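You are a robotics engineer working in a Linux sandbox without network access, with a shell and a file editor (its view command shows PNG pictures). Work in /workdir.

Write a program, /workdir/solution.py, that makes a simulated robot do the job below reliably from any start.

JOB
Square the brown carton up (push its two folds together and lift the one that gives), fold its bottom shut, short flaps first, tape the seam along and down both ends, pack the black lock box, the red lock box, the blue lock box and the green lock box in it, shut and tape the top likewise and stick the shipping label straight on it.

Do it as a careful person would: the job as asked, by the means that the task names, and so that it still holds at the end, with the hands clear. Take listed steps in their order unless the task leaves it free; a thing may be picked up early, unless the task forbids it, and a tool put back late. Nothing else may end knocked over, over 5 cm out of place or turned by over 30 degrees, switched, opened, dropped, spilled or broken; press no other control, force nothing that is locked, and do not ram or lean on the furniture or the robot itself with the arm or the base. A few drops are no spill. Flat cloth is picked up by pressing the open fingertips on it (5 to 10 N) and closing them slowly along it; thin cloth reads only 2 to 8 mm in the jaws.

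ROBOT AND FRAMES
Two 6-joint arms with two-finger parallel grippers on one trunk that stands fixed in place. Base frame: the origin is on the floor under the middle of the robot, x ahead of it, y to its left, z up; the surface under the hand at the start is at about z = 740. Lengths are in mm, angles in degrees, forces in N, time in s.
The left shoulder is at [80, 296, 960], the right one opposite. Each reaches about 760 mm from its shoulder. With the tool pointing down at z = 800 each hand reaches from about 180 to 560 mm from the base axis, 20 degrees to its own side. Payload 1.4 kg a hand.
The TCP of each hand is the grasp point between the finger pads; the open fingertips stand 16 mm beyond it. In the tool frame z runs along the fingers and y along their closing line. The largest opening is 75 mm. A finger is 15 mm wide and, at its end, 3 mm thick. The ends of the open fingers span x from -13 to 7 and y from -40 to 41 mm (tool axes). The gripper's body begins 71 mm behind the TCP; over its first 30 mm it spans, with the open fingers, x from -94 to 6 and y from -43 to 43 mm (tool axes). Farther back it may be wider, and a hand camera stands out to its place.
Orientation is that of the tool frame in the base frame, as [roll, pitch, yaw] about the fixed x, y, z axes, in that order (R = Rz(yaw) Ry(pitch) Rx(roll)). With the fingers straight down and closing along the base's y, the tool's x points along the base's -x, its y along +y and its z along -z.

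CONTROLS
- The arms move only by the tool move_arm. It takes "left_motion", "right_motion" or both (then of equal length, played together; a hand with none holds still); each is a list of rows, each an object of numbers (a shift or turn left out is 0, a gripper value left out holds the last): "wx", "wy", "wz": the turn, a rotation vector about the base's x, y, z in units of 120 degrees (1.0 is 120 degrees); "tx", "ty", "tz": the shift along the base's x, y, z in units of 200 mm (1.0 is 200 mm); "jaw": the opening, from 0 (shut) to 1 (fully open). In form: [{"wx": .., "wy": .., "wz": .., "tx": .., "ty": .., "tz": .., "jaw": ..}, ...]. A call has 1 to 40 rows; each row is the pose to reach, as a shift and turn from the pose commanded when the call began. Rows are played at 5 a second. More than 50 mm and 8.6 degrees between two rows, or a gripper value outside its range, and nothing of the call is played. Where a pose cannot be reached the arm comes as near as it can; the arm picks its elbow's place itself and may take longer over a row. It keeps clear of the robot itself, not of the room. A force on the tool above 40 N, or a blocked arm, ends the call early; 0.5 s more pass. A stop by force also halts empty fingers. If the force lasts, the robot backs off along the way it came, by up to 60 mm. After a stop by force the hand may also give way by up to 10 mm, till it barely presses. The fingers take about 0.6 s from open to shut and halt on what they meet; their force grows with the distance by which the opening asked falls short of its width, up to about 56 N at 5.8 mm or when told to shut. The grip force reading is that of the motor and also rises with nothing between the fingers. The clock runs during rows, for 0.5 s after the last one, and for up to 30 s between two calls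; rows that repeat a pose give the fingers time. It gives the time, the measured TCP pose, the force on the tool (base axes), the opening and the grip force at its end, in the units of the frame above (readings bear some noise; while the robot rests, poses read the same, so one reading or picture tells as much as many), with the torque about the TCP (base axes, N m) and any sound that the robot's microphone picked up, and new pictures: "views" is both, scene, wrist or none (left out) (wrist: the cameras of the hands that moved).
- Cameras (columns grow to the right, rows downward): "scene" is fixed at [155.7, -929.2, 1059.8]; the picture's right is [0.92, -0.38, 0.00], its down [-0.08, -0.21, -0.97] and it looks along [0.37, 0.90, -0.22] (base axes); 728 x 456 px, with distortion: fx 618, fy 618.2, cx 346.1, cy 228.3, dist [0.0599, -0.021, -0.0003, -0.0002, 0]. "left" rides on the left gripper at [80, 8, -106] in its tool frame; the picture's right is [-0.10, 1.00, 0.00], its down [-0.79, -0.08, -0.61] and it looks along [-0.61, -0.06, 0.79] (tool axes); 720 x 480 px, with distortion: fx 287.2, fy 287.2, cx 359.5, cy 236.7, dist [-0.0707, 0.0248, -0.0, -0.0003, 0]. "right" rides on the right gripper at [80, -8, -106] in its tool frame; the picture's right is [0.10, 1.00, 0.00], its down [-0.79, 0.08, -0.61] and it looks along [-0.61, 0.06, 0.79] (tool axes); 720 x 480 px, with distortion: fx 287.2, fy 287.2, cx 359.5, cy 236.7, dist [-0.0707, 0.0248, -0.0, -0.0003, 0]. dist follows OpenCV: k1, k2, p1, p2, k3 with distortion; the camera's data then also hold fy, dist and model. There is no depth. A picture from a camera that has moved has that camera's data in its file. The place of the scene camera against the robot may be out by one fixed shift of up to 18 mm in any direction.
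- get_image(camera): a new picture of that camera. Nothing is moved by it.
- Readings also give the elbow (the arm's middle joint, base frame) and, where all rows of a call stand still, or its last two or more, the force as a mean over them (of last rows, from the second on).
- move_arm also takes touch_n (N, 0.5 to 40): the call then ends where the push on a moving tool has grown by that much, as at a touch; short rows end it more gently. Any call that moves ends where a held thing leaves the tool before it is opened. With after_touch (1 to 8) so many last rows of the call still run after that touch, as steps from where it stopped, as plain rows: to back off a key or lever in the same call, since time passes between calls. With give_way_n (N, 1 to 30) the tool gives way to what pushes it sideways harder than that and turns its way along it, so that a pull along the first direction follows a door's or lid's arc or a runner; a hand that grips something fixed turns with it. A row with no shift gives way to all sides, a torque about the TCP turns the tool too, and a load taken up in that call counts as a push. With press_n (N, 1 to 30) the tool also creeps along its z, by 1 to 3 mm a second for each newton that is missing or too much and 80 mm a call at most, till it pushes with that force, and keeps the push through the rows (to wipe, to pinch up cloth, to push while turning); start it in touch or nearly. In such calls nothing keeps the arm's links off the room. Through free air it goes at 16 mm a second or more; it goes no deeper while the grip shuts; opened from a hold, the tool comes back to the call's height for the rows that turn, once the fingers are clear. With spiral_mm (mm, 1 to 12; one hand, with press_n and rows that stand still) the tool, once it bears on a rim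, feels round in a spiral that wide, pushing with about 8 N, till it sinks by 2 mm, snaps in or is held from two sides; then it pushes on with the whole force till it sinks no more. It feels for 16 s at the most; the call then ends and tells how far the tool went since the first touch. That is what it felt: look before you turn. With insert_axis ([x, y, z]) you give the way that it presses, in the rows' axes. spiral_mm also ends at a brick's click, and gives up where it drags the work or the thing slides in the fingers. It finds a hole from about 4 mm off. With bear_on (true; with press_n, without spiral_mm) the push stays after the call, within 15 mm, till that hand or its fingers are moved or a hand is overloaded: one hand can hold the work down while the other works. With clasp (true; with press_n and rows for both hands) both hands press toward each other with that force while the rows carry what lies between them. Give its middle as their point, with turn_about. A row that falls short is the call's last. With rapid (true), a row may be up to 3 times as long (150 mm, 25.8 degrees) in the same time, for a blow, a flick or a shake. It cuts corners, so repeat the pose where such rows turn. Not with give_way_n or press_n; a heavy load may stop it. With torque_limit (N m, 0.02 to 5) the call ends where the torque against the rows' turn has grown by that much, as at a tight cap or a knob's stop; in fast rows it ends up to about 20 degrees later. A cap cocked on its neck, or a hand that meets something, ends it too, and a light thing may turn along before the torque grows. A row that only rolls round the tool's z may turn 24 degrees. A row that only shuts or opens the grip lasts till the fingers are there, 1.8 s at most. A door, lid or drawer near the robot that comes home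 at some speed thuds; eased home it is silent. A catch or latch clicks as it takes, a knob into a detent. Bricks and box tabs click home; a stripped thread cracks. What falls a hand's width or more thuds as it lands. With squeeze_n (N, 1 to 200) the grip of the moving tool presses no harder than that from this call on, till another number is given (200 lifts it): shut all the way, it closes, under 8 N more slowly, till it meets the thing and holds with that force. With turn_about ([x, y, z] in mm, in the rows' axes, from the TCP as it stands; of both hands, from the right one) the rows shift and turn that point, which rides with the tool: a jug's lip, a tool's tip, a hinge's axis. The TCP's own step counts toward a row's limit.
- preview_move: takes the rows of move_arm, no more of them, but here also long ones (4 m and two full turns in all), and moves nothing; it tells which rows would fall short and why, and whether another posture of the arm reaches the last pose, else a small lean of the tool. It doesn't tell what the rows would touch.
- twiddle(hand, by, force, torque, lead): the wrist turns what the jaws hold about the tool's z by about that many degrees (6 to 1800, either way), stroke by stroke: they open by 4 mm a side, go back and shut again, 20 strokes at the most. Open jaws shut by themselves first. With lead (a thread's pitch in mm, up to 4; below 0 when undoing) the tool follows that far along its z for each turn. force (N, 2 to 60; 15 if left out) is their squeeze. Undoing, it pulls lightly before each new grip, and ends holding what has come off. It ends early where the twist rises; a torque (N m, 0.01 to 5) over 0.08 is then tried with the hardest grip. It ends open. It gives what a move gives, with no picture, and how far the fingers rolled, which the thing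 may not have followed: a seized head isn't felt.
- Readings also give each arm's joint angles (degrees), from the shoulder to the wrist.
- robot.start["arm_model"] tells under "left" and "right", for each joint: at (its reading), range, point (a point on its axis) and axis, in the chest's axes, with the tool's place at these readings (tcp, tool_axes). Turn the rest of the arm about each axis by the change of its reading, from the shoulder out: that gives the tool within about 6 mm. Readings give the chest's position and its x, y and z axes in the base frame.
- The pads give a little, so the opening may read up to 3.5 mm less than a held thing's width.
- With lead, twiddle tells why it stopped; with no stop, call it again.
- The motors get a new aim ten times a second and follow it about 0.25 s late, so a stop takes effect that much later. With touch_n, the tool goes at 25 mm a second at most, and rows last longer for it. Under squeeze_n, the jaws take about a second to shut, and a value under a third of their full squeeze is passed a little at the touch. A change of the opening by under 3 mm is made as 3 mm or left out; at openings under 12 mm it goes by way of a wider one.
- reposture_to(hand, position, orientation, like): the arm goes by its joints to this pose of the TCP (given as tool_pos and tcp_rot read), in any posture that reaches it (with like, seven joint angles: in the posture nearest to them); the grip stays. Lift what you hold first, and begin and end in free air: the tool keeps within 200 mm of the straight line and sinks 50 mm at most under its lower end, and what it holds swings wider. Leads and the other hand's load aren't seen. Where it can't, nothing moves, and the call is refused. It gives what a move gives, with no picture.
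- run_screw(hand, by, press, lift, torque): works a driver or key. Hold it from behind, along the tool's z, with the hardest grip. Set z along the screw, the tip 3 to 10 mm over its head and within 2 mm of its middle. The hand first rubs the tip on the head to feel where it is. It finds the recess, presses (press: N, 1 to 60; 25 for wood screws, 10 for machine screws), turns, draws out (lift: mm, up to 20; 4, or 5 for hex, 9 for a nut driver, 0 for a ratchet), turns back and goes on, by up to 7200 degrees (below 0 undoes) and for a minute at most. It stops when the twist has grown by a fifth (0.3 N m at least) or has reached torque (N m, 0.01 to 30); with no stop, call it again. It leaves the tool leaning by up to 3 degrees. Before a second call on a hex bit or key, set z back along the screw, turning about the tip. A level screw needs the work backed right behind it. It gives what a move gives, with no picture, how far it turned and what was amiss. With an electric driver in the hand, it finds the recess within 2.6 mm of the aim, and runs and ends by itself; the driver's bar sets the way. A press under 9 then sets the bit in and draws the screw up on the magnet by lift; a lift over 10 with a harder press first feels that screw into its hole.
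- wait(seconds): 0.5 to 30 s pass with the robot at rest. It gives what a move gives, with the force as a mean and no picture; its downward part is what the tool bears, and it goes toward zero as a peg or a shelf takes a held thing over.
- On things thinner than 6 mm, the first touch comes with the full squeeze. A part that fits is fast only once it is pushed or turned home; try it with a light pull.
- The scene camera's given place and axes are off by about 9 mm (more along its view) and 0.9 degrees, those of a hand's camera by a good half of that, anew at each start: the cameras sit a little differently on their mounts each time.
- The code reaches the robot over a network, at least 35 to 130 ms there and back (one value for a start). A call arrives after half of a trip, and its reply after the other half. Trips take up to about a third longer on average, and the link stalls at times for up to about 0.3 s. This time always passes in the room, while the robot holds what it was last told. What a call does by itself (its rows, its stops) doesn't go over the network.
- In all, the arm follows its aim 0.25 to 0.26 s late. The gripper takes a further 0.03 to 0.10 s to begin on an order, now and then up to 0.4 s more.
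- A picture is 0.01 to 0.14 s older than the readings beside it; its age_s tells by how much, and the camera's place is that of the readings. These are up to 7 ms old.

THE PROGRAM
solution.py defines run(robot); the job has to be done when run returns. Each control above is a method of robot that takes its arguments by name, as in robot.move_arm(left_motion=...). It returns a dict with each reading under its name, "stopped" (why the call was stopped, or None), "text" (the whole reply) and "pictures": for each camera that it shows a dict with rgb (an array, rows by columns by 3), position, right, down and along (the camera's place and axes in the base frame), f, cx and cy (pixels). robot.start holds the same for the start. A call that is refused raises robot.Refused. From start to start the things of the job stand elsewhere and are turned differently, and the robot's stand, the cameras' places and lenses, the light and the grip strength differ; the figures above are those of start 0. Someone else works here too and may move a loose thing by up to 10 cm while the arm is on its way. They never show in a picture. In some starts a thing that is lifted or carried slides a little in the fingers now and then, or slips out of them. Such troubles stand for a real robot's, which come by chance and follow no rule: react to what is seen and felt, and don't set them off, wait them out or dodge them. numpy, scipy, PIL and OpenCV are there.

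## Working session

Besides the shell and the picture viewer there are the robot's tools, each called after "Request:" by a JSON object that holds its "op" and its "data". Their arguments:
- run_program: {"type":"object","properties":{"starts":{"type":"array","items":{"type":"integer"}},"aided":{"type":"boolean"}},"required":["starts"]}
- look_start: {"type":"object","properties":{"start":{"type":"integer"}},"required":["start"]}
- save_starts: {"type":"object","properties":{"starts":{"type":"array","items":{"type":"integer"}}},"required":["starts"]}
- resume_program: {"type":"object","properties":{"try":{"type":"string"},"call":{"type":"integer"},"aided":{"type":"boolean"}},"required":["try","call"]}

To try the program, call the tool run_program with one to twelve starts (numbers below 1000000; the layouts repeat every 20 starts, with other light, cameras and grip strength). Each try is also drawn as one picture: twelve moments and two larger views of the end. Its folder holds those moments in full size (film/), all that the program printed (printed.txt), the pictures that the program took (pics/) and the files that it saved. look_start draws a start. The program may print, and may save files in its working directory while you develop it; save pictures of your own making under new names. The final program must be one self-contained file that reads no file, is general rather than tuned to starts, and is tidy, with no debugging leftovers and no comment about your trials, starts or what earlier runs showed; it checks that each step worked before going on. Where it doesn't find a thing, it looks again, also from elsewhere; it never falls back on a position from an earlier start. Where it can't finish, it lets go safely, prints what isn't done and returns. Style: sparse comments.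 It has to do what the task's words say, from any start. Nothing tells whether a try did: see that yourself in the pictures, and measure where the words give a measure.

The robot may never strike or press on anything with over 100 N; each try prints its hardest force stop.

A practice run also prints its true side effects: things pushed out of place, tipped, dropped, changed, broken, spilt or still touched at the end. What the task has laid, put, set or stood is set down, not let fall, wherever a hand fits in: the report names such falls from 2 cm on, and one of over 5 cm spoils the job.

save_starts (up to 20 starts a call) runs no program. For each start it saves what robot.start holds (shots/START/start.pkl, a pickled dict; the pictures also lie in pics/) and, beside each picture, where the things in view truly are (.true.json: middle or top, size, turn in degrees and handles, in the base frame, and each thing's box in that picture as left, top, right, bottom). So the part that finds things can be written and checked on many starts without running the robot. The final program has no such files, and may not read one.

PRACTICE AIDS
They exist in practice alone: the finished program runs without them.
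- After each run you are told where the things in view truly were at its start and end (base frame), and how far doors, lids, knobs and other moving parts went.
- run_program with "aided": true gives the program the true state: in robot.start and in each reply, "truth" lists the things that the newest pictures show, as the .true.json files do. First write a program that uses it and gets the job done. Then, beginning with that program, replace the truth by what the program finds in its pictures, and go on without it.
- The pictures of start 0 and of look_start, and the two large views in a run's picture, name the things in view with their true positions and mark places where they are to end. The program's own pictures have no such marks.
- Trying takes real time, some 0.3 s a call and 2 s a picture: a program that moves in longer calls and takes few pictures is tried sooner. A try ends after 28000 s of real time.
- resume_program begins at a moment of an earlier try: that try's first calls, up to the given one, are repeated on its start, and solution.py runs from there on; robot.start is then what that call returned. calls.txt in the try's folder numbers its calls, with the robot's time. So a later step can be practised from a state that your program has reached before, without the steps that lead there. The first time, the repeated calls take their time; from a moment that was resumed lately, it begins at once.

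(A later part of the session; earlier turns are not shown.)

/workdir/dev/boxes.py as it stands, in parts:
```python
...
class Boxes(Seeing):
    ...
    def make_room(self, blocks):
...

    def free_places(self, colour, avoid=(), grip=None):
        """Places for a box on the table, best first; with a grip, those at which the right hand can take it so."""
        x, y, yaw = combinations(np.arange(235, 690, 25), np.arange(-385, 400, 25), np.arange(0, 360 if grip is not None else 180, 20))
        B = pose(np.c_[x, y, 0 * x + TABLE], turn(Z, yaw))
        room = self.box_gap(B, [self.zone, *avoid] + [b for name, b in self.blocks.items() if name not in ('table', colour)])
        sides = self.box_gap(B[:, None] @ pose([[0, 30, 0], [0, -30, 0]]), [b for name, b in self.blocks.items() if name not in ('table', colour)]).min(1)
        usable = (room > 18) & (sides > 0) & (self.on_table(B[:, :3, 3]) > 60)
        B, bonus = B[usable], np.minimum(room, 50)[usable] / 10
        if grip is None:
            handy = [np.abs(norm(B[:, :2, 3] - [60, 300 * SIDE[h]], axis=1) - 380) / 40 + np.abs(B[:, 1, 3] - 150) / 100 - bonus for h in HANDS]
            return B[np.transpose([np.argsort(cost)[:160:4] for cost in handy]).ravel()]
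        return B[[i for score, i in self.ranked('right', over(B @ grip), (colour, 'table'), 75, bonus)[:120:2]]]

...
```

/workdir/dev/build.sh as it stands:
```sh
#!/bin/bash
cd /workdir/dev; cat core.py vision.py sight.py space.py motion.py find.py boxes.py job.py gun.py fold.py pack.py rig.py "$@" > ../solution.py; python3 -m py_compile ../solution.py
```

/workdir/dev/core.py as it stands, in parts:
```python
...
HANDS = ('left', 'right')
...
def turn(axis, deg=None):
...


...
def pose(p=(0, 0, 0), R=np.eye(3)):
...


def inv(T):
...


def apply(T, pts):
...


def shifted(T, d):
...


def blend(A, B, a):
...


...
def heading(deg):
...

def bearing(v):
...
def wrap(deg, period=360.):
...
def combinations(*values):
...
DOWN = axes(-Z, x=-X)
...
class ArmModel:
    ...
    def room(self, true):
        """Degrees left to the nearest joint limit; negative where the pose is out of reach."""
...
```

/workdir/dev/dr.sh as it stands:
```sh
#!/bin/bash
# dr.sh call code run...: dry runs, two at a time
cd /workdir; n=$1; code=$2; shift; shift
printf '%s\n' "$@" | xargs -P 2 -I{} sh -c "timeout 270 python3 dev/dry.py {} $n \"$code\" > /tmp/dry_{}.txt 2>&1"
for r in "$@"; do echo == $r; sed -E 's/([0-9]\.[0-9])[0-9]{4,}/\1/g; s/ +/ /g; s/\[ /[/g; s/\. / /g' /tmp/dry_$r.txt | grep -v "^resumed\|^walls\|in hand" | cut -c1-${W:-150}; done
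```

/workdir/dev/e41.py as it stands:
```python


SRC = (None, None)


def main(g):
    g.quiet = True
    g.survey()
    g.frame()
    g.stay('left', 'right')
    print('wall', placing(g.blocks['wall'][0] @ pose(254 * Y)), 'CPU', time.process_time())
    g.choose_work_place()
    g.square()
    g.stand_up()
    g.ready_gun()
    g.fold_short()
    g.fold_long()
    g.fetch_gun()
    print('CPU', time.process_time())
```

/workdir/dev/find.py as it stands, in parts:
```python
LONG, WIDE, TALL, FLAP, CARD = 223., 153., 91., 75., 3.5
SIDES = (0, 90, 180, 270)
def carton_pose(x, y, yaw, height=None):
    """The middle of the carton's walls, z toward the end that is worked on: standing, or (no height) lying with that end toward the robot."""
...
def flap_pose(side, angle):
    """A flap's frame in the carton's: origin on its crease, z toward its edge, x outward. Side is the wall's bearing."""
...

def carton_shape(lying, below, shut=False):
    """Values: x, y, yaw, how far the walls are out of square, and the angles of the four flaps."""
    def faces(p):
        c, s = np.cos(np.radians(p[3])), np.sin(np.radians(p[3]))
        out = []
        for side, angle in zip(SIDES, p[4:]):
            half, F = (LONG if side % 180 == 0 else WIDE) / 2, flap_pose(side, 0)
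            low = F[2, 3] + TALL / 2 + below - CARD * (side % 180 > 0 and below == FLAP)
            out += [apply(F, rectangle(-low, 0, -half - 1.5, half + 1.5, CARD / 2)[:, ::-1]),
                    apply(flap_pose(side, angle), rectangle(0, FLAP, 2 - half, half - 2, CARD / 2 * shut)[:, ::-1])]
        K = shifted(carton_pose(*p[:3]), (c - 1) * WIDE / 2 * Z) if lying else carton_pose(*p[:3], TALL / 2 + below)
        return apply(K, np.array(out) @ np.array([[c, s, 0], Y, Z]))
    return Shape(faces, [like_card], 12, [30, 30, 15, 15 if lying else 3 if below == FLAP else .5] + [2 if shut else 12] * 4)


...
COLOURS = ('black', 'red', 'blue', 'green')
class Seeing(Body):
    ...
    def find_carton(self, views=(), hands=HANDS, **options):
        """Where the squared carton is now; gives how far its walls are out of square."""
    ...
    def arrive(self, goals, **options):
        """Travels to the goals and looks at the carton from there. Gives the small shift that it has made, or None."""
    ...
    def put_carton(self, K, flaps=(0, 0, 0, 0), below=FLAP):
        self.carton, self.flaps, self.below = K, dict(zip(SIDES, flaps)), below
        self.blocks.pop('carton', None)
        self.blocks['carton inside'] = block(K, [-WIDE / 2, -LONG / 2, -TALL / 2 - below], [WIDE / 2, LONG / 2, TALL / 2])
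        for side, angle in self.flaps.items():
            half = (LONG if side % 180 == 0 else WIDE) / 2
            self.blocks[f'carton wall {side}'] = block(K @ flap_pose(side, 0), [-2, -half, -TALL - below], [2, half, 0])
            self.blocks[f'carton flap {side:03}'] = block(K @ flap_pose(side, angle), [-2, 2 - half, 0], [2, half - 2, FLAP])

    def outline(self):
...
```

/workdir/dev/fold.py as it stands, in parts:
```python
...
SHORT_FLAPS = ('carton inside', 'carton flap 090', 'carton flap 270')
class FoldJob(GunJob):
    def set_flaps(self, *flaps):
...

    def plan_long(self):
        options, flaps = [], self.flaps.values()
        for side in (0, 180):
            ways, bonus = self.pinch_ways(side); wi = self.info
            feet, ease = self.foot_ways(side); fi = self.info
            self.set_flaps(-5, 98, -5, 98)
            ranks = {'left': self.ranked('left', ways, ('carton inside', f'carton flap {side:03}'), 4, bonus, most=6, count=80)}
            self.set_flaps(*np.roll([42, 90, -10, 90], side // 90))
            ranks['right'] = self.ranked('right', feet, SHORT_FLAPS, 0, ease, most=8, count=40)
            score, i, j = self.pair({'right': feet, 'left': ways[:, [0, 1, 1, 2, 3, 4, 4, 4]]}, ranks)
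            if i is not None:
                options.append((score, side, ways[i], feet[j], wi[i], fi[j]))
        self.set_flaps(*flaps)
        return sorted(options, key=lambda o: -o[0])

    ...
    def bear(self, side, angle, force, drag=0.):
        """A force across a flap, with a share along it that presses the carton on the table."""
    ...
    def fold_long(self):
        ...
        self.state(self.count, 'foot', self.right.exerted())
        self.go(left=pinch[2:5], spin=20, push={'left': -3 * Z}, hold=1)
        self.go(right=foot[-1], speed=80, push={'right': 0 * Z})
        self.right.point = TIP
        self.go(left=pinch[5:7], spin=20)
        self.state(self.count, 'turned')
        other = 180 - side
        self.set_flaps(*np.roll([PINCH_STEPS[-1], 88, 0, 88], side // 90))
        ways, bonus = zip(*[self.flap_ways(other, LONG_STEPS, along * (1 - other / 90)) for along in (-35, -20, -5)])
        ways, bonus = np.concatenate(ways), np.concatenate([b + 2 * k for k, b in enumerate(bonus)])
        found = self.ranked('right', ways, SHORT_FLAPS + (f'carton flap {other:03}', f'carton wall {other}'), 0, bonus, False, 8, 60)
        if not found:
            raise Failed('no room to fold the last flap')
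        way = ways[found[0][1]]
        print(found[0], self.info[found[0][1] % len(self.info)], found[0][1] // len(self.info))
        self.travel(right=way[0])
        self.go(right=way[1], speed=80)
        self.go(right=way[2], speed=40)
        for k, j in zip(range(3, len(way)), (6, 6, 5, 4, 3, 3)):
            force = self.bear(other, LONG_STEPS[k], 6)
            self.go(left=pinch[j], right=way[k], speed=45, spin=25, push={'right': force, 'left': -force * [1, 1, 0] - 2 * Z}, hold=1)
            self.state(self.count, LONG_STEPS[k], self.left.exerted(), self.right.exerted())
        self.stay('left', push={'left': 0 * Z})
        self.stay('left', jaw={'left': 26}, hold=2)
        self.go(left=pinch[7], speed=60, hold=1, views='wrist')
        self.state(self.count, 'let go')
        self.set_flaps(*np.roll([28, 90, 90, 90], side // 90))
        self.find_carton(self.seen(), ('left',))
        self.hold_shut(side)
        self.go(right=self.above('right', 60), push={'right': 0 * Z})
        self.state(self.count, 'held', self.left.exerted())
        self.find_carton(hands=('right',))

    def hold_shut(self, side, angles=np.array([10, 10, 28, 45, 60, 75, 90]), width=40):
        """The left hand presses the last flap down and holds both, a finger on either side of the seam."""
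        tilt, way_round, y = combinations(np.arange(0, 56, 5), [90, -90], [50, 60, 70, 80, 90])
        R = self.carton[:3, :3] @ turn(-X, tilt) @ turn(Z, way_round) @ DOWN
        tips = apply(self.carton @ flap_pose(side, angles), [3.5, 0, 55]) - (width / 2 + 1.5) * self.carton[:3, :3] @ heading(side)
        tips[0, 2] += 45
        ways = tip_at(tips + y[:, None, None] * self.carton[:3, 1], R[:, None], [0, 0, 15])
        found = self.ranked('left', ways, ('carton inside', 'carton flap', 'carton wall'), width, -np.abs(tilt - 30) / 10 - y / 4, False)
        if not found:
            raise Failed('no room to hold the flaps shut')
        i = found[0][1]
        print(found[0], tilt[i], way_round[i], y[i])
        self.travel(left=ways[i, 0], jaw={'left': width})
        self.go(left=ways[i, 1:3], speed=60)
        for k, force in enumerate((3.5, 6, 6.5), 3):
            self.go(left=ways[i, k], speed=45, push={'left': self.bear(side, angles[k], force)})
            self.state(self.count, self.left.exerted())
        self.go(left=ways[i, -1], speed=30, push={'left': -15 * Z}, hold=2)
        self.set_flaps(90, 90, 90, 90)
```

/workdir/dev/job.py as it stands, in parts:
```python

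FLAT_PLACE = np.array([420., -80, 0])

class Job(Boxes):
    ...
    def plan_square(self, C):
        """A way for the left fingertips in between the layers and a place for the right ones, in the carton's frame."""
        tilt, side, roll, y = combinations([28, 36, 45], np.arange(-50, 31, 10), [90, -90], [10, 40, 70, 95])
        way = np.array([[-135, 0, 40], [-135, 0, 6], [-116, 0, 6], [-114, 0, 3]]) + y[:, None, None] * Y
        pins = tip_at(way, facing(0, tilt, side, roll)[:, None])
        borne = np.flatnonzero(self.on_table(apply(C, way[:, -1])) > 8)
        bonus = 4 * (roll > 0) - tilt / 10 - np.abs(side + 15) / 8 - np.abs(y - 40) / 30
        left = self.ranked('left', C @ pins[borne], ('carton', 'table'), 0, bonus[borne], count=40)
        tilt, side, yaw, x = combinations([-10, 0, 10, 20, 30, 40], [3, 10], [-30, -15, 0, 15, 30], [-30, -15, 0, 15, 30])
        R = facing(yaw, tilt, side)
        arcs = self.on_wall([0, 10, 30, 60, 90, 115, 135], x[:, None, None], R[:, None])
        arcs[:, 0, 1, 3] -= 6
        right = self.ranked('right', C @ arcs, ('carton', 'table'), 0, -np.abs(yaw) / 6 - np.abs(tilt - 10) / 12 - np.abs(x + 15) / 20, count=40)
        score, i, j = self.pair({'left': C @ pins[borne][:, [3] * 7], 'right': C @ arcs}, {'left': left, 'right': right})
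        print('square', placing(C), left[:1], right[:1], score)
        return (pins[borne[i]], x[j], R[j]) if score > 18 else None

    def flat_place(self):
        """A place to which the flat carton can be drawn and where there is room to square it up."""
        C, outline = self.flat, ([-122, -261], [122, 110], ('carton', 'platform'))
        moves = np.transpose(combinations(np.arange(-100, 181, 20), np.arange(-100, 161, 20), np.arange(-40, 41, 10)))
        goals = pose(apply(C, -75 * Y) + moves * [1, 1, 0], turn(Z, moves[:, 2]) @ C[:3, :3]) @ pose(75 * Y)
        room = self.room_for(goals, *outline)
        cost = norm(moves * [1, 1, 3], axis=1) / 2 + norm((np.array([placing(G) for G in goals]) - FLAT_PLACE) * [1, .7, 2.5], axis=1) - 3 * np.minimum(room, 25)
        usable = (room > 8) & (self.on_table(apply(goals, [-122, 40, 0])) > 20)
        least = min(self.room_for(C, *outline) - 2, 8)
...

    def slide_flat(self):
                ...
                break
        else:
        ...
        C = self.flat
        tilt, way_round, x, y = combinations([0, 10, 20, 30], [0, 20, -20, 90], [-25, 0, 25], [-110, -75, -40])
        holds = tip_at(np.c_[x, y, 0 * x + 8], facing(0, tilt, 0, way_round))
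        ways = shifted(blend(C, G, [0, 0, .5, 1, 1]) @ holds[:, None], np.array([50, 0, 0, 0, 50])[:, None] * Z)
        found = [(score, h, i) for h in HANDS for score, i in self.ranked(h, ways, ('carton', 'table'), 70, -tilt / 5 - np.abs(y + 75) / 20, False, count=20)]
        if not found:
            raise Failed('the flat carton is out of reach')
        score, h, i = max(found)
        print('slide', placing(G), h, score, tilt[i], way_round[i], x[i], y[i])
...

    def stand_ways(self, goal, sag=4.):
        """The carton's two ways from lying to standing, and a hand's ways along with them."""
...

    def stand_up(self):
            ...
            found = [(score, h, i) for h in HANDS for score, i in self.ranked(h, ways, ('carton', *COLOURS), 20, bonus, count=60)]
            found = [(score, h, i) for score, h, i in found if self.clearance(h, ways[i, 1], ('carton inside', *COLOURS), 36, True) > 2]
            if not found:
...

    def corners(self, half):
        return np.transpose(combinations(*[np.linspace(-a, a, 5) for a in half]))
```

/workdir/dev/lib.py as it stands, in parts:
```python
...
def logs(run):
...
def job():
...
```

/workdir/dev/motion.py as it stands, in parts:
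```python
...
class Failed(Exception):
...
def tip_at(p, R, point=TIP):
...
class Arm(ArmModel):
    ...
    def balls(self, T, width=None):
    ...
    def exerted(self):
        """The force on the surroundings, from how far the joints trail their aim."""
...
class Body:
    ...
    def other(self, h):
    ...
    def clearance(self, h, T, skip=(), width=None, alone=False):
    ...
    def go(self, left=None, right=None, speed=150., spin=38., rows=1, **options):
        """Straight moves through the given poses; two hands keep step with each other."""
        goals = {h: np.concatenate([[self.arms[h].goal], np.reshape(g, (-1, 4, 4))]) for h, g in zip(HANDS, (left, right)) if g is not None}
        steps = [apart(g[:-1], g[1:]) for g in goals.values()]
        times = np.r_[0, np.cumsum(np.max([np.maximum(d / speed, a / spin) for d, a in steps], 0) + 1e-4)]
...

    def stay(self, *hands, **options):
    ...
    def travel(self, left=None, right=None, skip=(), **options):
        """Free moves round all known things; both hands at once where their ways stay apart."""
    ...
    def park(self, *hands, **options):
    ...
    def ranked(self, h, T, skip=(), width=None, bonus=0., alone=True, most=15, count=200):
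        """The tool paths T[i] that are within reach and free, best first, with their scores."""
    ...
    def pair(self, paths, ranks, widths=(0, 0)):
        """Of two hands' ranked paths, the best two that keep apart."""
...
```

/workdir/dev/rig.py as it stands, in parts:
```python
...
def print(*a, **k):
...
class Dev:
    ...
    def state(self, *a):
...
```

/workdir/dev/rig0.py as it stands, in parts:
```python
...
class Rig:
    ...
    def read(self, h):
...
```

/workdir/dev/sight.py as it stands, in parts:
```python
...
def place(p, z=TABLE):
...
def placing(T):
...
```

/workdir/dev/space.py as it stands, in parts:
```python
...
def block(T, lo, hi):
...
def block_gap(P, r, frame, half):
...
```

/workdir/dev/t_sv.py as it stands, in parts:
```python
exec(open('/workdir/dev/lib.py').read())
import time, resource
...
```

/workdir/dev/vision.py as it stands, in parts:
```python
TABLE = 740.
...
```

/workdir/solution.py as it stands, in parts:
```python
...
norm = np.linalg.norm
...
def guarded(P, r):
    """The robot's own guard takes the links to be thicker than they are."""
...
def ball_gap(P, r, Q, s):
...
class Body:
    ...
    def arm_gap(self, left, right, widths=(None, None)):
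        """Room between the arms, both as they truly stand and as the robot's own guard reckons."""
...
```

```bash
cd /workdir; cat > /tmp/ed.py <<'E'
def sub(p, a, b, new):
    p='/workdir/dev/'+p; s=open(p).read(); i=s.index(a); j=s.index(b, i) if b else len(s)
    open(p,'w').write(s[:i]+new+s[j:])
def rep(p, a, b):
    p='/workdir/dev/'+p; s=open(p).read(); assert a in s, a; open(p,'w').write(s.replace(a,b))
E
cp /tmp/ed.py dev/ed.py; cd dev; python3 - <<'E'
from ed import *
rep('motion.py', """        goals = {h: np.concatenate([[self.arms[h].goal], np.reshape(g, (-1, 4, 4))]) for h, g in zip(HANDS, (left, right)) if g is not None}
""", """        given = {h: np.reshape(g, (-1, 4, 4)) for h, g in zip(HANDS, (left, right)) if g is not None}
        goals = {h: np.concatenate([[self.arms[h].goal], g]) for h, g in zip(given, np.broadcast_arrays(*given.values()))}
""")
rep('job.py', "combinations([0, 10, 20, 30], [0, 20, -20, 90], [-25, 0, 25], [-110, -75, -40])", "combinations(np.arange(-20, 31, 10), [0, 30, -30, 60, -60, 90, -90], [-25, 0, 25, 50], [-110, -75, -40])")
rep('job.py', "-tilt / 5 - np.abs(y + 75) / 20", "-np.abs(tilt) / 5 - np.hypot(x, y + 75) / 15")
E
cd ..; dev/build.sh e41.py; N=900 dev/dr.sh 14 "main(g)" 062_start0 063_start{1,11,16,18,19,5,8}
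```

```text
== 062_start0
0.5
work [425 -135 39.] 100.0 53.8
square [419.2 -93.6 -18.3] [(15.575, 33)] [(15.0, 136)] 49.825
stand left 1.7 [0 -45 90 -20 57.3]
 swept {'feeder': 121, 'blue': 77, 'black': 30, 'red': 196, 'green': 183, 'gun roll': 86, 'gun hand': 154, 'gun head': 176}
move gun [460 -440 60.] -50 0 0 30.0
29.9 {'left': 90, 'right': 270} 0 [40 0 180 0.] [10 30 300 0.5]
38.6 0 [1 80 80 90] [-20 -90 0 -10]
(18.1, 4293) [30 0 300 0.5] 2
FAILED no room to hold the flaps shut
 end 228.6 15
== 063_start1
U 0.5
work [410 -95 39.] 100.0 104.6
square [469.4 -24.5 9.3] [(15.575, 33)] [(14.25, 137)] 49.025
stand left 6.6 [0 -45 90 -20 29.7]
 swept {'feeder': 86, 'black': 66, 'green': 194, 'red': 184, 'blue': 38, 'gun roll': 62, 'gun hand': 136, 'gun head': 144}
move gun [340 -360 -60.] -50 0 0 30.0
29.9 {'left': 90, 'right': 270} 0 [40 0 180 0.] [10 30 300 0.5]
43.7 0 [1 90 80 90] [-10 -90 -10 -10]
(18.1, 4293) [30 0 300 0.5] 2
FAILED no room to hold the flaps shut
 end 241.2 15
== 063_start11
5.3 -23 -4 0 0 0 0 ] 1 996 0
stand left -10.4 [25 -45 90 -20 62.]
 swept {'feeder': 112, 'red': 52, 'green': 137, 'black': 189, 'blue': 49}
Traceback (most recent call last):
 File "/workdir/dev/dry.py", line 37, in <module>
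 try: exec(sys.argv[3]) if len(sys.argv) > 3 else main(g)
 ~~~~^^^^^^^^^^^^^
 File "<string>", line 1, in <module>
 File "<string>", line 2082, in main
 File "<string>", line 1546, in ready_gun
 File "<string>", line 1475, in gun_ways
ValueError: matmul: Input operand 0 does not have enough dimensions (has 0, gufunc core with signature (n?,k),(k,m?)->(n?,m?) requires 1)

 end 228.1 8
== 063_start16
7 -97.1 -3.2] [] [(12.5, 116)] -999
square [348.7 -78.9 -13.2] [] [(12.7, 114)] -999
square [328.7 -78.9 -13.2] [] [(10.0, 17)] -999
square [422.7 -77.5 6.8] [(12.7, 40)] [(12.75, 139)] 45.4
clear ['blue']
move blue right 15.7 0 [610 115 20.]
slide [422.7 -77.5 6.8] right 15.0 0 -90 0 -75
square [422.7 -77.5 6.8] [(12.7, 40)] [(12.75, 139)] 45.4
FAILED no way to stand the carton up
 end 202.7 6
== 063_start18
] 1 1000
square [479.5 -114.6 1 ] [(15.575, 33)] [(15.0, 136)] 49.7
stand left 6.2 [0 -45 90 -20 38.]
 swept {'feeder': 92, 'black': 207, 'green': 126, 'red': 140, 'gun roll': 183, 'gun hand': 243, 'gun head': 270, 'blue': 222}
move gun [540 -480 50.] -50 15 0 28.4
28.2 {'left': 90, 'right': 270} 0 [40 0 180 0.] [0 30 300 0.5]
42.5 0 [1 80 80 90] [-20 -90 0 -10]
(18.1, 4293) [30 0 300 0.5] 2
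FAILED no room to hold the flaps shut
 end 255.7 15
== 063_start19
 0 ] 1 996 0
stand left 2.7 [25 -45 90 -20 68.1]
 swept {'feeder': 67, 'red': 147, 'blue': 111, 'black': 77, 'green': 60}
Traceback (most recent call last):
 File "/workdir/dev/dry.py", line 37, in <module>
 try: exec(sys.argv[3]) if len(sys.argv) > 3 else main(g)
 ~~~~^^^^^^^^^^^^^
 File "<string>", line 1, in <module>
 File "<string>", line 2082, in main
 File "<string>", line 1546, in ready_gun
 File "<string>", line 1475, in gun_ways
ValueError: matmul: Input operand 0 does not have enough dimensions (has 0, gufunc core with signature (n?,k),(k,m?)->(n?,m?) requires 1)

 end 227.4 10
== 063_start5
 [434.7 -87.1 3.9] right 8.6 20 90 0 -110
square [434.7 -87.1 3.9] [(15.575, 33)] [(15.0, 136)] 50.575
stand left -2.5 [0 -45 90 -20 35.1]
 swept {'feeder': 202, 'red': 223, 'green': 255, 'black': 42, 'blue': 119, 'gun roll': 168, 'gun hand': 235, 'gun head': 248}
move gun [560 -440 50.] -50 30 0 27.0
27.2 {'left': 90, 'right': 270} 0 [40 30 240 0.] [10 30 210 0.5]
38.3 0 [1 80 80 90] [-20 -90 -10 -10]
(18.1, 4293) [30 0 300 0.5] 2
FAILED no room to hold the flaps shut
 end 255.2 16
== 063_start8
CPU 0.5
work [410 -125 39.] 100.0 56.1
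move blue left 29.2 0 [410 165 -100.]
square [353.6 -145.5 28.4] [] [(15.0, 136)] -999
square [418.3 -117.2 8.4] [(10.1, 40)] [(15.0, 136)] 41.1
clear []
slide [418.3 -117.2 8.4] right 15.0 0 90 0 -75
square [418.3 -117.2 8.4] [(10.1, 40)] [(15.0, 136)] 41.1
FAILED no way to stand the carton up
 end 186.5 5
```

```bash
cd /workdir; cat > /tmp/t1.py <<'E'
exec(open('/workdir/dev/lib.py').read())
b=job(); b.below=FLAP
goal=carton_pose(425,-135,39,TALL/2+FLAP)
for yaw in (-20,0,20,39,60):
  print('yaw',yaw)
  for y in (0,-60,-120,-180):
    o=[]
    for x in (380,420,460,500,540):
        b.put_carton(carton_pose(x,y,yaw))
        paths,ways,bonus=b.stand_ways(goal)
        f=[(s,h,i) for h in HANDS for s,i in b.ranked(h,ways,'carton',20,bonus,count=30)]
        f=[x for x in f if b.clearance(x[1],ways[x[2],1],'carton inside',36,True)>2]
        o.append('%3.0f%s%s'%(max(f)[0],max(f)[1][0],b.info[max(f)[2]][[1,3]].astype(int).tolist()) if f else '-')
    print(y,*[s.ljust(16) for s in o])
E
python3 /tmp/t1.py
```

```text
yaw -20
0 -                 -4r[30, -20]     -2r[45, -20]      5l[-45, -20]     5l[-45, -20]  
-60 -                 -2r[30, -20]      4l[-45, -20]     5l[-45, -20]     5l[-45, -20]  
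-120 -                  5l[-45, -20]     5l[-45, -20]     5l[-45, -20]     5l[-45, -20]  
-180 -                  5l[-45, -20]     5l[-45, -20]     6l[-45, -10]     8l[-45, -10]  
yaw 0
0 -                -                  0l[-45, -20]     6l[-45, -20]     6l[-45, -20]  
-60 -                -                  5l[-45, -20]     6l[-45, -20]     6l[-45, -20]  
-120 -                -                  6l[-45, -20]     6l[-45, -20]     8l[-45, -10]  
-180 -                -                  6l[-45, -20]     6l[-45, -20]     9l[-45, -10]  
yaw 20
0 -                -                  7l[-45, -20]     7l[-45, -20]     7l[-45, -20]  
-60 -                -                  7l[-45, -20]     7l[-45, -20]     7l[-45, -20]  
-120 -                -                  7l[-45, -20]     7l[-45, -20]     7l[-45, -20]  
-180 -                -                  7l[-45, -20]     7l[-45, -20]     7l[-45, -20]  
yaw 39
0 -                 -2l[-45, -20]     8l[-45, -20]     8l[-45, -20]    10l[-45, -10]  
-60 -                 -2l[-45, -20]     8l[-45, -20]     8l[-45, -20]    10l[-45, -10]  
-120 -                -                  8l[-45, -20]     8l[-45, -20]    10l[-45, -10]  
-180 -                -                  5l[-45, -20]     6l[-45, -20]     7l[-45, -10]  
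yaw 60
0 -                 -4l[-45, -20]     5l[-45, -20]     6l[-45, -20]     7l[-45, -20]  
-60 -                -                -10l[-45, -20]     2l[-45, -20]     3l[-45, -20]  
-120 -                -                -                -                -               
-180 -                -                -                -                -               
```

```bash
cd /workdir/dev; python3 - <<'E'
from ed import *
sub('job.py', "    def stand_ways(", "    def corners(", '''    def plan_stand(self, K, below=FLAP, sag=4.):
        """The carton's way from lying to standing at the work place, the hand for it and that hand's way."""
        goal, t = carton_pose(*placing(self.work), TALL / 2 + below), np.linspace(0, 1, 9)[1:]
        start = bearing(K[:3, 1]) - 90
        y, swing, roll, off = combinations([-50, -25, 0, 25, 50], [-55, -45, -30, -15, 0, 15, 30, 45, 55], [90, -90], [0, -10, -20])
        path = pose(blend(K, goal, t)[:, :3, 3], turn(Z, start + np.interp(t, [.2, 1], [0, wrap(bearing(goal[:3, 0]) - start, 180)])) @ turn(Y, 90 * t - 90))
        path = shifted(path, (TABLE + np.interp(t, [.3, .6], [0, 15]) - apply(path[:, None], outline(below))[..., 2].min(-1))[:, None] * Z)
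        end = pose(goal[:3, 3], path[-1:, :3, :3])
        grips = pose(y[:, None] * Y + 54 * Z, turn(X, swing) @ DOWN @ turn(Z, roll))
        first = K @ pose(flap_pose(0, 0)[:3, 3]) @ pose(54 * Z, turn(-Y, off)) @ pose(-54 * Z) @ grips
        carried = np.r_[path, end, end] @ flap_pose(0, np.r_[np.interp(t, [0, .4], [-12, -sag]), -sag, 0]) @ grips[:, None]
        ways = np.concatenate([(first @ pose(-55 * Z))[:, None], first[:, None], carried, carried[:, -1:] @ pose(-45 * Z)], 1)
        flaps, found = [b for name, b in carton_blocks(K, (0, 0, 0, 0), below).items() if 'flap' in name], []
        for h in HANDS:
            free = np.flatnonzero(np.min([block_gap(*self.arms[h].balls(first, 30), *b) for b in flaps], 0) > 2)
            bonus = (off / 4 - np.abs(y) / 20 - np.abs(swing) / 20)[free]
            found += [(score, h, free[i]) for score, i in self.ranked(h, ways[free], ('carton', *COLOURS), 20, bonus, count=40)]
        score, h, i = max(found, default=(-99, None, 0))
        self.info = round(score, 1), y[i], swing[i], roll[i], off[i]
        return (path, h, ways[i]) if score > -3 else None

    def stand_up(self):
        """Takes the lying carton by its upper long flap, lets it swing under the hand and stands it at the work place."""
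        for attempt in range(6):
            plan = self.plan_stand(self.carton, self.below)
            if plan is None:
                raise Failed('no way to stand the carton up')
            path, h, way = plan
            print('stand', h, self.info)
            swept = [block(K, *outline(self.below)[[0, -1]]) for K in path]
            print('   swept', {n[:8]: round(min(block_gap(apply(b[0], self.corners(b[1])), 0, *s) for s in swept)) for n, b in self.blocks.items() if n.startswith(('gun', 'feeder', *COLOURS))})
            self.make_room(swept)
            self.park(self.other(h).hand)
            moved = self.arrive({h: way[0]}, jaw={h: 36})
            if moved is None:
                continue
            way[:3] = moved @ way[:3]
            self.go(**{h: way[1]}, speed=60)
            self.stay(h, jaw={h: 0}, hold=4, squeeze_n=25)
            if 1 < self.arms[h].width < 6:
                self.go(**{h: way[2:-3]}, speed=100, spin=30, hold=3)
                self.go(**{h: way[-3]}, speed=30)
                self.go(**{h: way[-2]}, spin=20, hold=2)
                self.state(self.arms[h].width)
                self.put_carton(carton_pose(*placing(self.work), TALL / 2 + self.below), below=self.below)
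            self.stay(h, jaw={h: 36}, hold=3)
            self.go(**{h: self.arms[h].goal @ pose(-45 * Z)}, speed=80)
            self.find_carton()
            if self.carton[2, 2] > .5:
                return
        raise Failed('the carton does not stand up')

''')
sub('find.py', "        self.blocks['carton inside'] =", None, "        self.blocks.update(carton_blocks(K, flaps, below))\n")
rep('find.py', "def carton_shape(", '''def outline(below):
    return np.transpose(combinations([-WIDE / 2 - 2, WIDE / 2 + 2], [-LONG / 2 - 2, LONG / 2 + 2], [-TALL / 2 - below, TALL / 2 + FLAP]))


def carton_blocks(K, flaps, below):
    blocks = {'carton inside': block(K, [-WIDE / 2, -LONG / 2, -TALL / 2 - below], [WIDE / 2, LONG / 2, TALL / 2])}
    for side, angle in zip(SIDES, flaps):
        half = (LONG if side % 180 == 0 else WIDE) / 2
        blocks[f'carton wall {side}'] = block(K @ flap_pose(side, 0), [-2, -half, -TALL - below], [2, half, 0])
        blocks[f'carton flap {side:03}'] = block(K @ flap_pose(side, angle), [-2, 2 - half, 0], [2, half - 2, FLAP])
    return blocks


def carton_shape(''')
rep('find.py', "        self.carton, self.flaps, self.below = K, dict(zip(SIDES, flaps)), below\n", "        self.carton, self.flaps, self.below = K, dict(zip(SIDES, flaps)), below\n")
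rep('job.py', "if score > 18 else None", "if score > 18 and self.plan_stand(carton_pose(*placing(C) - [6, 0, 0])) else None")
rep('job.py', "FLAT_PLACE = np.array([420., -80, 0])", "FLAT_PLACE = np.array([465., -90, 0])")
rep('job.py', "np.arange(-100, 181, 20), np.arange(-100, 161, 20)", "np.arange(-100, 221, 20), np.arange(-100, 161, 20)")
rep('job.py', "        usable = (room > 8) & ", "        usable = (room > 8) & (goals[:, 0, 3] > 430) & ")
rep('fold.py', """        if not found:
            raise Failed('no room to hold the flaps shut')""", """        if not found:
            r = self.left.room(ways); k = r.min(1).argmax(); print(r[k], self.clearance('left', ways[k], ('carton',), width), self.clearance('left', ways[k], ('carton',), width, True), tilt[k], way_round[k], y[k])
            raise Failed('no room to hold the flaps shut')""")
E
cd ..; dev/build.sh e41.py; N=1200 dev/dr.sh 14 "main(g)" 062_start0 063_start{1,11,16,18,19,5,8}
```

```text
== 062_start0
wall [898 490 -179.2] CPU 0.5
work [425 -135 39.] 100.0 53.8
square [419.2 -93.6 -18.3] [(15.575, 33)] [(15.0, 136)] 49.825
stand left (4.0, 0, -45, 90, -20)
 swept {'feeder': 121, 'blue': 77, 'black': 30, 'red': 196, 'green': 183, 'gun roll': 86, 'gun hand': 154, 'gun head': 176}
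move gun [460 -440 60.] -50 0 0 30.0
29.9 {'left': 90, 'right': 270} 0 [40 0 180 0.] [10 30 300 0.5]
38.6 0 [1 80 80 90] [-20 -90 0 -10]
(18.1, 4293) [30 0 300 0.5] 2
[65.1 75.1 75 73.2 71.3 69.3 67.4] [-12 -17.7 -32.3 -37.2 -35.9 -35.1 -36.1] [112 121 115.7 112.8 112 113 115.9] 50 -90 50
FAILED no room to hold the flaps shut
 end 228.6 14
== 063_start1
wall [898 520 180.] CPU 0.5
work [410 -95 39.] 100.0 104.6
square [469.4 -24.5 9.3] [(15.575, 33)] [(14.25, 137)] 49.025
stand left (7.8, 0, -45, 90, -20)
 swept {'feeder': 86, 'black': 66, 'green': 194, 'red': 184, 'blue': 38, 'gun roll': 62, 'gun hand': 136, 'gun head': 144}
move gun [340 -360 -60.] -50 0 0 30.0
29.9 {'left': 90, 'right': 270} 0 [40 0 180 0.] [10 30 300 0.5]
43.7 0 [1 90 80 90] [-10 -90 -10 -10]
(18.1, 4293) [30 0 300 0.5] 2
[65.3 69.1 67.6 65.7 63.7 61.7 59.7] [-12 -17.7 -32.3 -37.2 -35.9 -35.1 -36.1] [91.4 101.1 96 93.5 93.3 95.1 98.7] 50 -90 50
FAILED no room to hold the flaps shut
 end 241.2 15
== 063_start11
00
square [377.3 -214.3 -53 ] [(15.575, 33)] [] -999
square [446.7 -70.4 -23 ] [(15.575, 33)] [(15.0, 136)] 49.575
clear []
slide [446.7 -70.4 -23 ] right 14.1 0 30 0 -75
square [446.7 -70.4 -23 ] [(15.575, 33)] [(15.0, 136)] 49.575
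stand left (4.5, 0, -55, 90, -20)
 swept {'feeder': 72, 'red': 43, 'green': 84, 'black': 181, 'blue': 46}
Traceback (most recent call last):
 File "/workdir/dev/dry.py", line 37, in <module>
 try: exec(sys.argv[3]) if len(sys.argv) > 3 else main(g)
 ~~~~^^^^^^^^^^^^^
 File "<string>", line 1, in <module>
 File "<string>", line 2088, in main
 File "<string>", line 1551, in ready_gun
 File "<string>", line 1480, in gun_ways
ValueError: matmul: Input operand 0 does not have enough dimensions (has 0, gufunc core with signature (n?,k),(k,m?)->(n?,m?) requires 1)

 end 229.1 10
== 063_start16
wall [898 433 179.5] CPU 0.5
work [425 -135 39.] 100.0 107.6
move blue right 27.7 0 [535 -335 -40.]
square [282.7 -117.5 6.8] [] [(9.25, 120)] -999
square [475.7 -77.1 -3.2] [(15.575, 33)] [(13.5, 113)] 48.2
clear ['blue']
FAILED no way to move the blue box
 end 92.5 3
== 063_start18
 -135 39.] 100.0 5.6
move blue left 29.9 0 [435 290 -40.]
square [479.5 -114.6 1 ] [(15.575, 33)] [(15.0, 136)] 49.7
stand left (7.8, 0, -45, 90, -20)
 swept {'feeder': 92, 'black': 207, 'green': 126, 'red': 140, 'gun roll': 183, 'gun hand': 243, 'gun head': 270, 'blue': 222}
move gun [540 -480 50.] -50 15 0 28.4
28.2 {'left': 90, 'right': 270} 0 [40 0 180 0.] [0 30 300 0.5]
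42.5 0 [1 80 80 90] [-20 -90 0 -10]
(18.1, 4293) [30 0 300 0.5] 2
[70.9 73.9 72.5 70.8 69 67.2 65.5] [-12.4 -17 -31.6 -40.7 -30.8 -42 -31.9] [114.4 125 119.7 116.9 116.4 117.8 121.1] 55 -90 50
FAILED no room to hold the flaps shut
 end 255.7 15
== 063_start19
square [446.9 -141 -49.1] [(15.575, 33)] [(11.0, 14)] 46.6
clear []
slide [446.9 -141 -49.1] right 8.9 -10 0 50 -110
square [446.9 -141 -49.1] [(15.575, 33)] [(11.0, 14)] 46.6
stand left (9.0, 25, -45, 90, -10)
 swept {'feeder': 28, 'red': 140, 'blue': 97, 'black': 37, 'green': 48}
Traceback (most recent call last):
 File "/workdir/dev/dry.py", line 37, in <module>
 try: exec(sys.argv[3]) if len(sys.argv) > 3 else main(g)
 ~~~~^^^^^^^^^^^^^
 File "<string>", line 1, in <module>
 File "<string>", line 2088, in main
 File "<string>", line 1551, in ready_gun
 File "<string>", line 1480, in gun_ways
ValueError: matmul: Input operand 0 does not have enough dimensions (has 0, gufunc core with signature (n?,k),(k,m?)->(n?,m?) requires 1)

 end 227.8 10
== 063_start5
101
work [440 -135 39.] 100.0 7.8
square [381.8 -89.1 13.9] [] [(15.0, 136)] -999
square [454.7 -87.1 3.9] [(15.575, 33)] [(15.0, 136)] 50.575
clear []
slide [454.7 -87.1 3.9] right 8.6 20 90 0 -110
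square [454.7 -87.1 3.9] [(15.575, 33)] [(15.0, 136)] 50.575
stand left (6.3, 0, -45, 90, -20)
 swept {'feeder': 196, 'red': 224, 'green': 254, 'black': 42, 'blue': 105, 'gun roll': 167, 'gun hand': 235, 'gun head': 240}
move gun [560 -440 50.] -50 30 0 27.0
27.2 {'left': 90, 'right': 270} 0 [40 30 240 0.] [10 30 210 0.5]
38.3 0 [1 80 80 90] [-20 -90 -10 -10]
(18.1, 4293) [30 0 300 0.5] 2
[67.1 75.3 73.8 71.9 70 68 66 ] [-10.2 -16.8 -31.6 -42.6 -31.8 -41.9 -33.7] [116.1 125.2 119.8 116.8 116 117.1 120 ] 50 -90 60
FAILED no room to hold the flaps shut
 end 255.6 16
== 063_start8
0 0.] 1 1000
square [353.6 -145.5 28.4] [] [(15.0, 136)] -999
square [458.3 -97.2 8.4] [(15.575, 33)] [(15.0, 136)] 49.575
clear []
slide [458.3 -97.2 8.4] right 12.6 0 90 0 -110
square [458.3 -97.2 8.4] [(15.575, 33)] [(15.0, 136)] 49.575
stand left (7.8, 0, -45, 90, -20)
 swept {'feeder': 35, 'green': 123, 'black': 30, 'red': 152, 'gun roll': 219, 'gun hand': 286, 'gun head': 315, 'blue': 86}
move gun [440 -540 50.] -50 0 0 30.0
25.7 {'left': 90, 'right': 270} 0 [30 15 180 0.] [20 30 300 0.5]
44.6 0 [1 80 80 90] [-10 -90 -10 -10]
(18.1, 4293) [30 0 300 0.5] 2
[62.9 72.7 71.4 69.6 67.8 65.9 64 ] [-10.2 -16.8 -31.6 -42.6 -31.8 -41.9 -33.7] [92.6 102.3 97.5 95 94.7 96.1 96.6] 50 -90 60
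FAILED no room to hold the flaps shut
 end 273.5 13
```

```bash
cd /workdir; grep -v "^#" runs/051_start0/out.txt | sed -E 's/ K \[.*//' | cut -c1-120 | sed -n 12,34p;  cat > /tmp/t1.py <<'E'
exec(open('/workdir/dev/lib.py').read())
b=job(); L=logs('051_start0')
for n in range(54,76):
    for h in HANDS: b.arms[h].__dict__.update(L[n]['arms'][h])
    P,r=b.left.balls(b.left.goal); Q,s=b.right.balls(b.right.goal)
    d=norm(P[:,None]-Q,axis=-1)-guarded(P,r)[1][:,None]-guarded(Q,s)[1]
    print(n,round(b.clearance('left',b.left.goal,('carton',))),round(b.arm_gap(b.left.goal,b.right.goal)),round(ball_gap(P,r,Q,s)),np.unravel_index(d.argmin(),d.shape),end='; ')
E
python3 /tmp/t1.py; diff <(sed -n '/def fold_long/,/def inside\|^TIP_CORNERS/p' runs/051_start0/solution.py | head -75) <(sed -n '/def fold_long/,$p' dev/fold.py) | grep '^<' | head -20; grep -n -A8 "def clearance" runs/051_start0/solution.py
```

```text
     41 70 [ 2.9 -3.5 -5.6] [-1.4  2.5 -4.1]
     42 90 [ 0.6 -1.3 -4. ] [-0.5  1.7 -3.7]
     43 105 [ 0.5 -0.9 -4.2] [-0.2  1.1 -3.8]
     44 118 [ 0.1 -0.3 -4. ] [ 0.2  0.4 -4. ]
     46 free
42.948719006545005 0 [ 1 80 80 90] [-20 -90   0 -10]
     50 foot [-0.1 -0.5 -3.6]
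     53 turned
(18.166666666666668, 4289) [ 30.    0.  240.    0.5] 2
     57 15 [-1.5 -6.1 -3. ] [3.9 2.2 0.5]
     58 30 [-1.  -6.5 -3.2] [ 4.7  3.1 -2.7]
     59 44 [ 0.1 -6.7 -3.6] [ 3.8  2.7 -4.3]
     60 58 [ 0.2 -5.4 -3.8] [ 2.8  2.  -4.9]
     61 74 [-3.6  0.6 -2. ] [ 1.5  1.4 -6.6]
     62 90 [-1.9  0.8 -1.9] [ 0.4  0.7 -7.8]
     65 let go
(15.5, 71) 55 -90 90
     68 [-1.8 -2.3 -3.1]
     69 [-2.6 -2.5 -5.9]
     70 [-1.5 -1.6 -6.8]
     72 held [  1.2  -1.9 -17.5]
     87 -138 -55 0 F [-0.3 -0.   0.2] err [ 4.   0.4 -1.5] bias [0. 0. 0.] trim [-2.4 -0.2  0.9]
     88 -127 -55 0 F [ 1.5 -0.7 -1. ] err [ 0.   1.4 -0.1] bias [-2.1  0.   0. ] trim [-2.4 -1.1  1. ]
54 60 87 87 (np.int64(63), np.int64(14)); 55 60 83 89 (np.int64(63), np.int64(30)); 56 60 79 82 (np.int64(63), np.int64(30)); 57 60 74 76 (np.int64(63), np.int64(30)); 58 55 69 70 (np.int64(53), np.int64(18)); 59 49 58 64 (np.int64(62), np.int64(83)); 60 45 52 60 (np.int64(63), np.int64(83)); 61 41 51 56 (np.int64(53), np.int64(83)); 62 37 41 52 (np.int64(53), np.int64(83)); 63 37 41 52 (np.int64(53), np.int64(83)); 64 34 37 49 (np.int64(45), np.int64(83)); 65 70 85 85 (np.int64(63), np.int64(92)); 66 36 48 51 (np.int64(17), np.int64(83)); 67 30 38 45 (np.int64(37), np.int64(83)); 68 26 38 41 (np.int64(45), np.int64(83)); 69 24 34 39 (np.int64(53), np.int64(83)); 70 24 27 39 (np.int64(53), np.int64(83)); 71 22 23 37 (np.int64(63), np.int64(83)); 72 29 40 44 (np.int64(63), np.int64(46)); 73 101 235 271 (np.int64(63), np.int64(1)); 74 101 230 267 (np.int64(63), np.int64(1)); 75 101 230 267 (np.int64(63), np.int64(1)); <         self.park(*HANDS)
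<         self.locate()
<         options = self.plan_long()
<         if not options:
<             raise Failed('no room to fold the long flaps')
<         score, side, pinch, foot = options[0][:4]
<         print(score, side, *options[0][4:])
<         self.travel(left=pinch[0], right=foot[0], jaw={'right': 0, 'left': 30})
<         ways, bonus = zip(*[self.flap_ways(other, LONG_STEPS, along * (1 - other / 90)) for along in (-30, 0, 25)])
<         self.go(left=pinch[7], speed=60)
<         self.locate()
<         tilt, way_round, y = combinations(np.arange(0, 56, 5), [90, -90], [60, 75, 90])
<         found = self.ranked('left', ways, ('carton inside', 'carton flap', 'carton wall'), width, -np.abs(tilt - 30) / 10 + y / 30, False)
<         self.go(left=ways[i, -1], speed=30, push={'left': -15 * Z}, hold=2, views='scene')
< 
< 
< import pickle, time, copy, threading, os
< np.set_printoptions(precision=1, suppress=True, linewidth=200, legacy='1.25')
< _out = open('out.txt', 'a', buffering=1)
< _print = print
549:    def clearance(self, h, T, skip=(), width=None, alone=False):
550-        P, r = self.arms[h].balls(T, width)
551-        gaps = [block_gap(P[..., 4:, :], r[4:], *b) for name, b in self.blocks.items() if not name.startswith(skip)]
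552-        gaps.append(ball_gap(P[..., :4, :], r[:4], P[..., 9:, :], r[9:]) + 10)
553-        if not alone:
554-            gaps.append(ball_gap(*guarded(P, r), *guarded(*self.other(h).balls(self.other(h).goal))) - 15)
555-        return np.min(gaps, 0)
556-
557-    def play(self, paths, jaw=None, push=None, hold=0, views=None, **options):
```

```bash
cd /workdir/dev; python3 - <<'E'
from ed import *
sub('fold.py', "        found = self.ranked('right', ways, SHORT_FLAPS + (", "        self.travel(right=way[0])", '''        ranks = {'right': self.ranked('right', ways, SHORT_FLAPS + (f'carton flap {other:03}', f'carton wall {other}'), 0, bonus, False, 8, 120)}
        holds, bonus = self.hold_ways(side)
        ranks['left'] = self.ranked('left', holds, 'carton', HOLD_WIDTH, bonus)
        score, i, j = self.pair({'left': holds, 'right': ways[:, [-1] * len(HOLD_STEPS)]}, ranks, (HOLD_WIDTH, 0))
        if i is None:
            raise Failed('no room to fold the last flap')
        way, hold = ways[j], inv(self.carton) @ holds[i]
        print(score, self.hinfo[i], self.info[j % len(self.info)], j // len(self.info))
''')
rep('fold.py', "        self.hold_shut(side)\n", "        self.hold_shut(side, self.carton @ hold)\n")
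rep('fold.py', "for along in (-35, -20, -5)])", "for along in (-50, -35, -20)])")
sub('fold.py', "    def hold_shut(", None, '''    def hold_shut(self, side, way):
        self.travel(left=way[0], jaw={'left': HOLD_WIDTH})
        self.go(left=way[1:3], speed=60)
        for k, force in enumerate((3.5, 6, 6.5), 3):
            self.go(left=way[k], speed=45, push={'left': self.bear(side, HOLD_STEPS[k], force)})
            self.state(self.count, self.left.exerted())
        self.go(left=way[-1], speed=30, push={'left': -15 * Z}, hold=2)
        self.set_flaps(90, 90, 90, 90)
''')
rep('fold.py', "    def plan_long(self):", '''    def hold_ways(self, side):
        """Ways of pressing the last flap down and holding both, a finger on either side of the seam."""
        tilt, way_round, y = combinations(np.arange(20, 61, 5), [90, -90], [40, 50, 60, 70, 80])
        R = self.carton[:3, :3] @ turn(-X, tilt) @ turn(Z, way_round) @ DOWN
        tips = apply(self.carton @ flap_pose(side, HOLD_STEPS), [3.5, 0, 55]) - (HOLD_WIDTH / 2 + 1.5) * self.carton[:3, :3] @ heading(side)
        tips[0, 2] += 45
        self.hinfo = np.c_[tilt, way_round, y]
        return tip_at(tips + y[:, None, None] * self.carton[:3, 1], R[:, None], [0, 0, 15]), -np.abs(tilt - 45) / 10 - y / 3

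    def plan_long(self):''')
rep('fold.py', "FOOT = ", "HOLD_STEPS, HOLD_WIDTH = np.array([10, 10, 28, 45, 60, 75, 90]), 40\nFOOT = ")
rep('boxes.py', "np.abs(B[:, 1, 3] - 150) / 100 - bonus for h", "np.abs(B[:, 1, 3] - 150) / 60 - bonus for h")
E
cd ..; dev/build.sh e41.py; N=500 dev/dr.sh 14 "main(g)" 062_start0 063_start{1,16,18}
```

```text
== 062_start0
 ] 1 996 0
stand left (4.0, 0, -45, 90, -20)
 swept {'feeder': 121, 'blue': 77, 'black': 30, 'red': 196, 'green': 183, 'gun roll': 86, 'gun hand': 154, 'gun head': 176}
move gun [460 -440 60.] -50 0 0 30.0
29.9 {'left': 90, 'right': 270} 0 [40 0 180 0.] [10 30 300 0.5]
38.6 0 [1 80 80 90] [-20 -90 0 -10]
39.3 [50 -90 40] [30 0 240 0.] 2
CPU 17.5
 end 250.8 18
== 063_start1
0 ] 1 996 0
stand left (7.8, 0, -45, 90, -20)
 swept {'feeder': 86, 'black': 66, 'green': 194, 'red': 184, 'blue': 38, 'gun roll': 62, 'gun hand': 136, 'gun head': 144}
move gun [340 -360 -60.] -50 0 0 30.0
29.9 {'left': 90, 'right': 270} 0 [40 0 180 0.] [10 30 300 0.5]
43.7 0 [1 90 80 90] [-10 -90 -10 -10]
37.8 [45 -90 40] [20 0 240 0.] 1
CPU 20.4
 end 263.4 20
== 063_start16
.2 -4 0 0 0 0 ] 1 996 0
stand left (3.1, 0, -45, 90, -20)
 swept {'feeder': 147, 'red': 216, 'green': 42, 'black': 54, 'gun roll': 102, 'gun hand': 198, 'gun head': 182, 'blue': 26}
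31.2 {'left': 90, 'right': 270} 0 [30 15 210 0.] [20 30 300 0.5]
43.7 0 [1 90 80 90] [-10 -90 -10 -10]
39.0 [50 -90 40] [30 0 270 0.] 2
CPU 16.6
 end 284.1 17
== 063_start18

stand left (7.8, 0, -45, 90, -20)
 swept {'feeder': 92, 'black': 207, 'green': 126, 'red': 140, 'gun roll': 183, 'gun hand': 243, 'gun head': 270, 'blue': 222}
move gun [540 -480 50.] -50 15 0 28.4
28.2 {'left': 90, 'right': 270} 0 [40 0 180 0.] [0 30 300 0.5]
42.5 0 [1 80 80 90] [-20 -90 0 -10]
38.8 [55 -90 40] [30 0 240 0.] 2
CPU 18.5
 end 277.9 19
```

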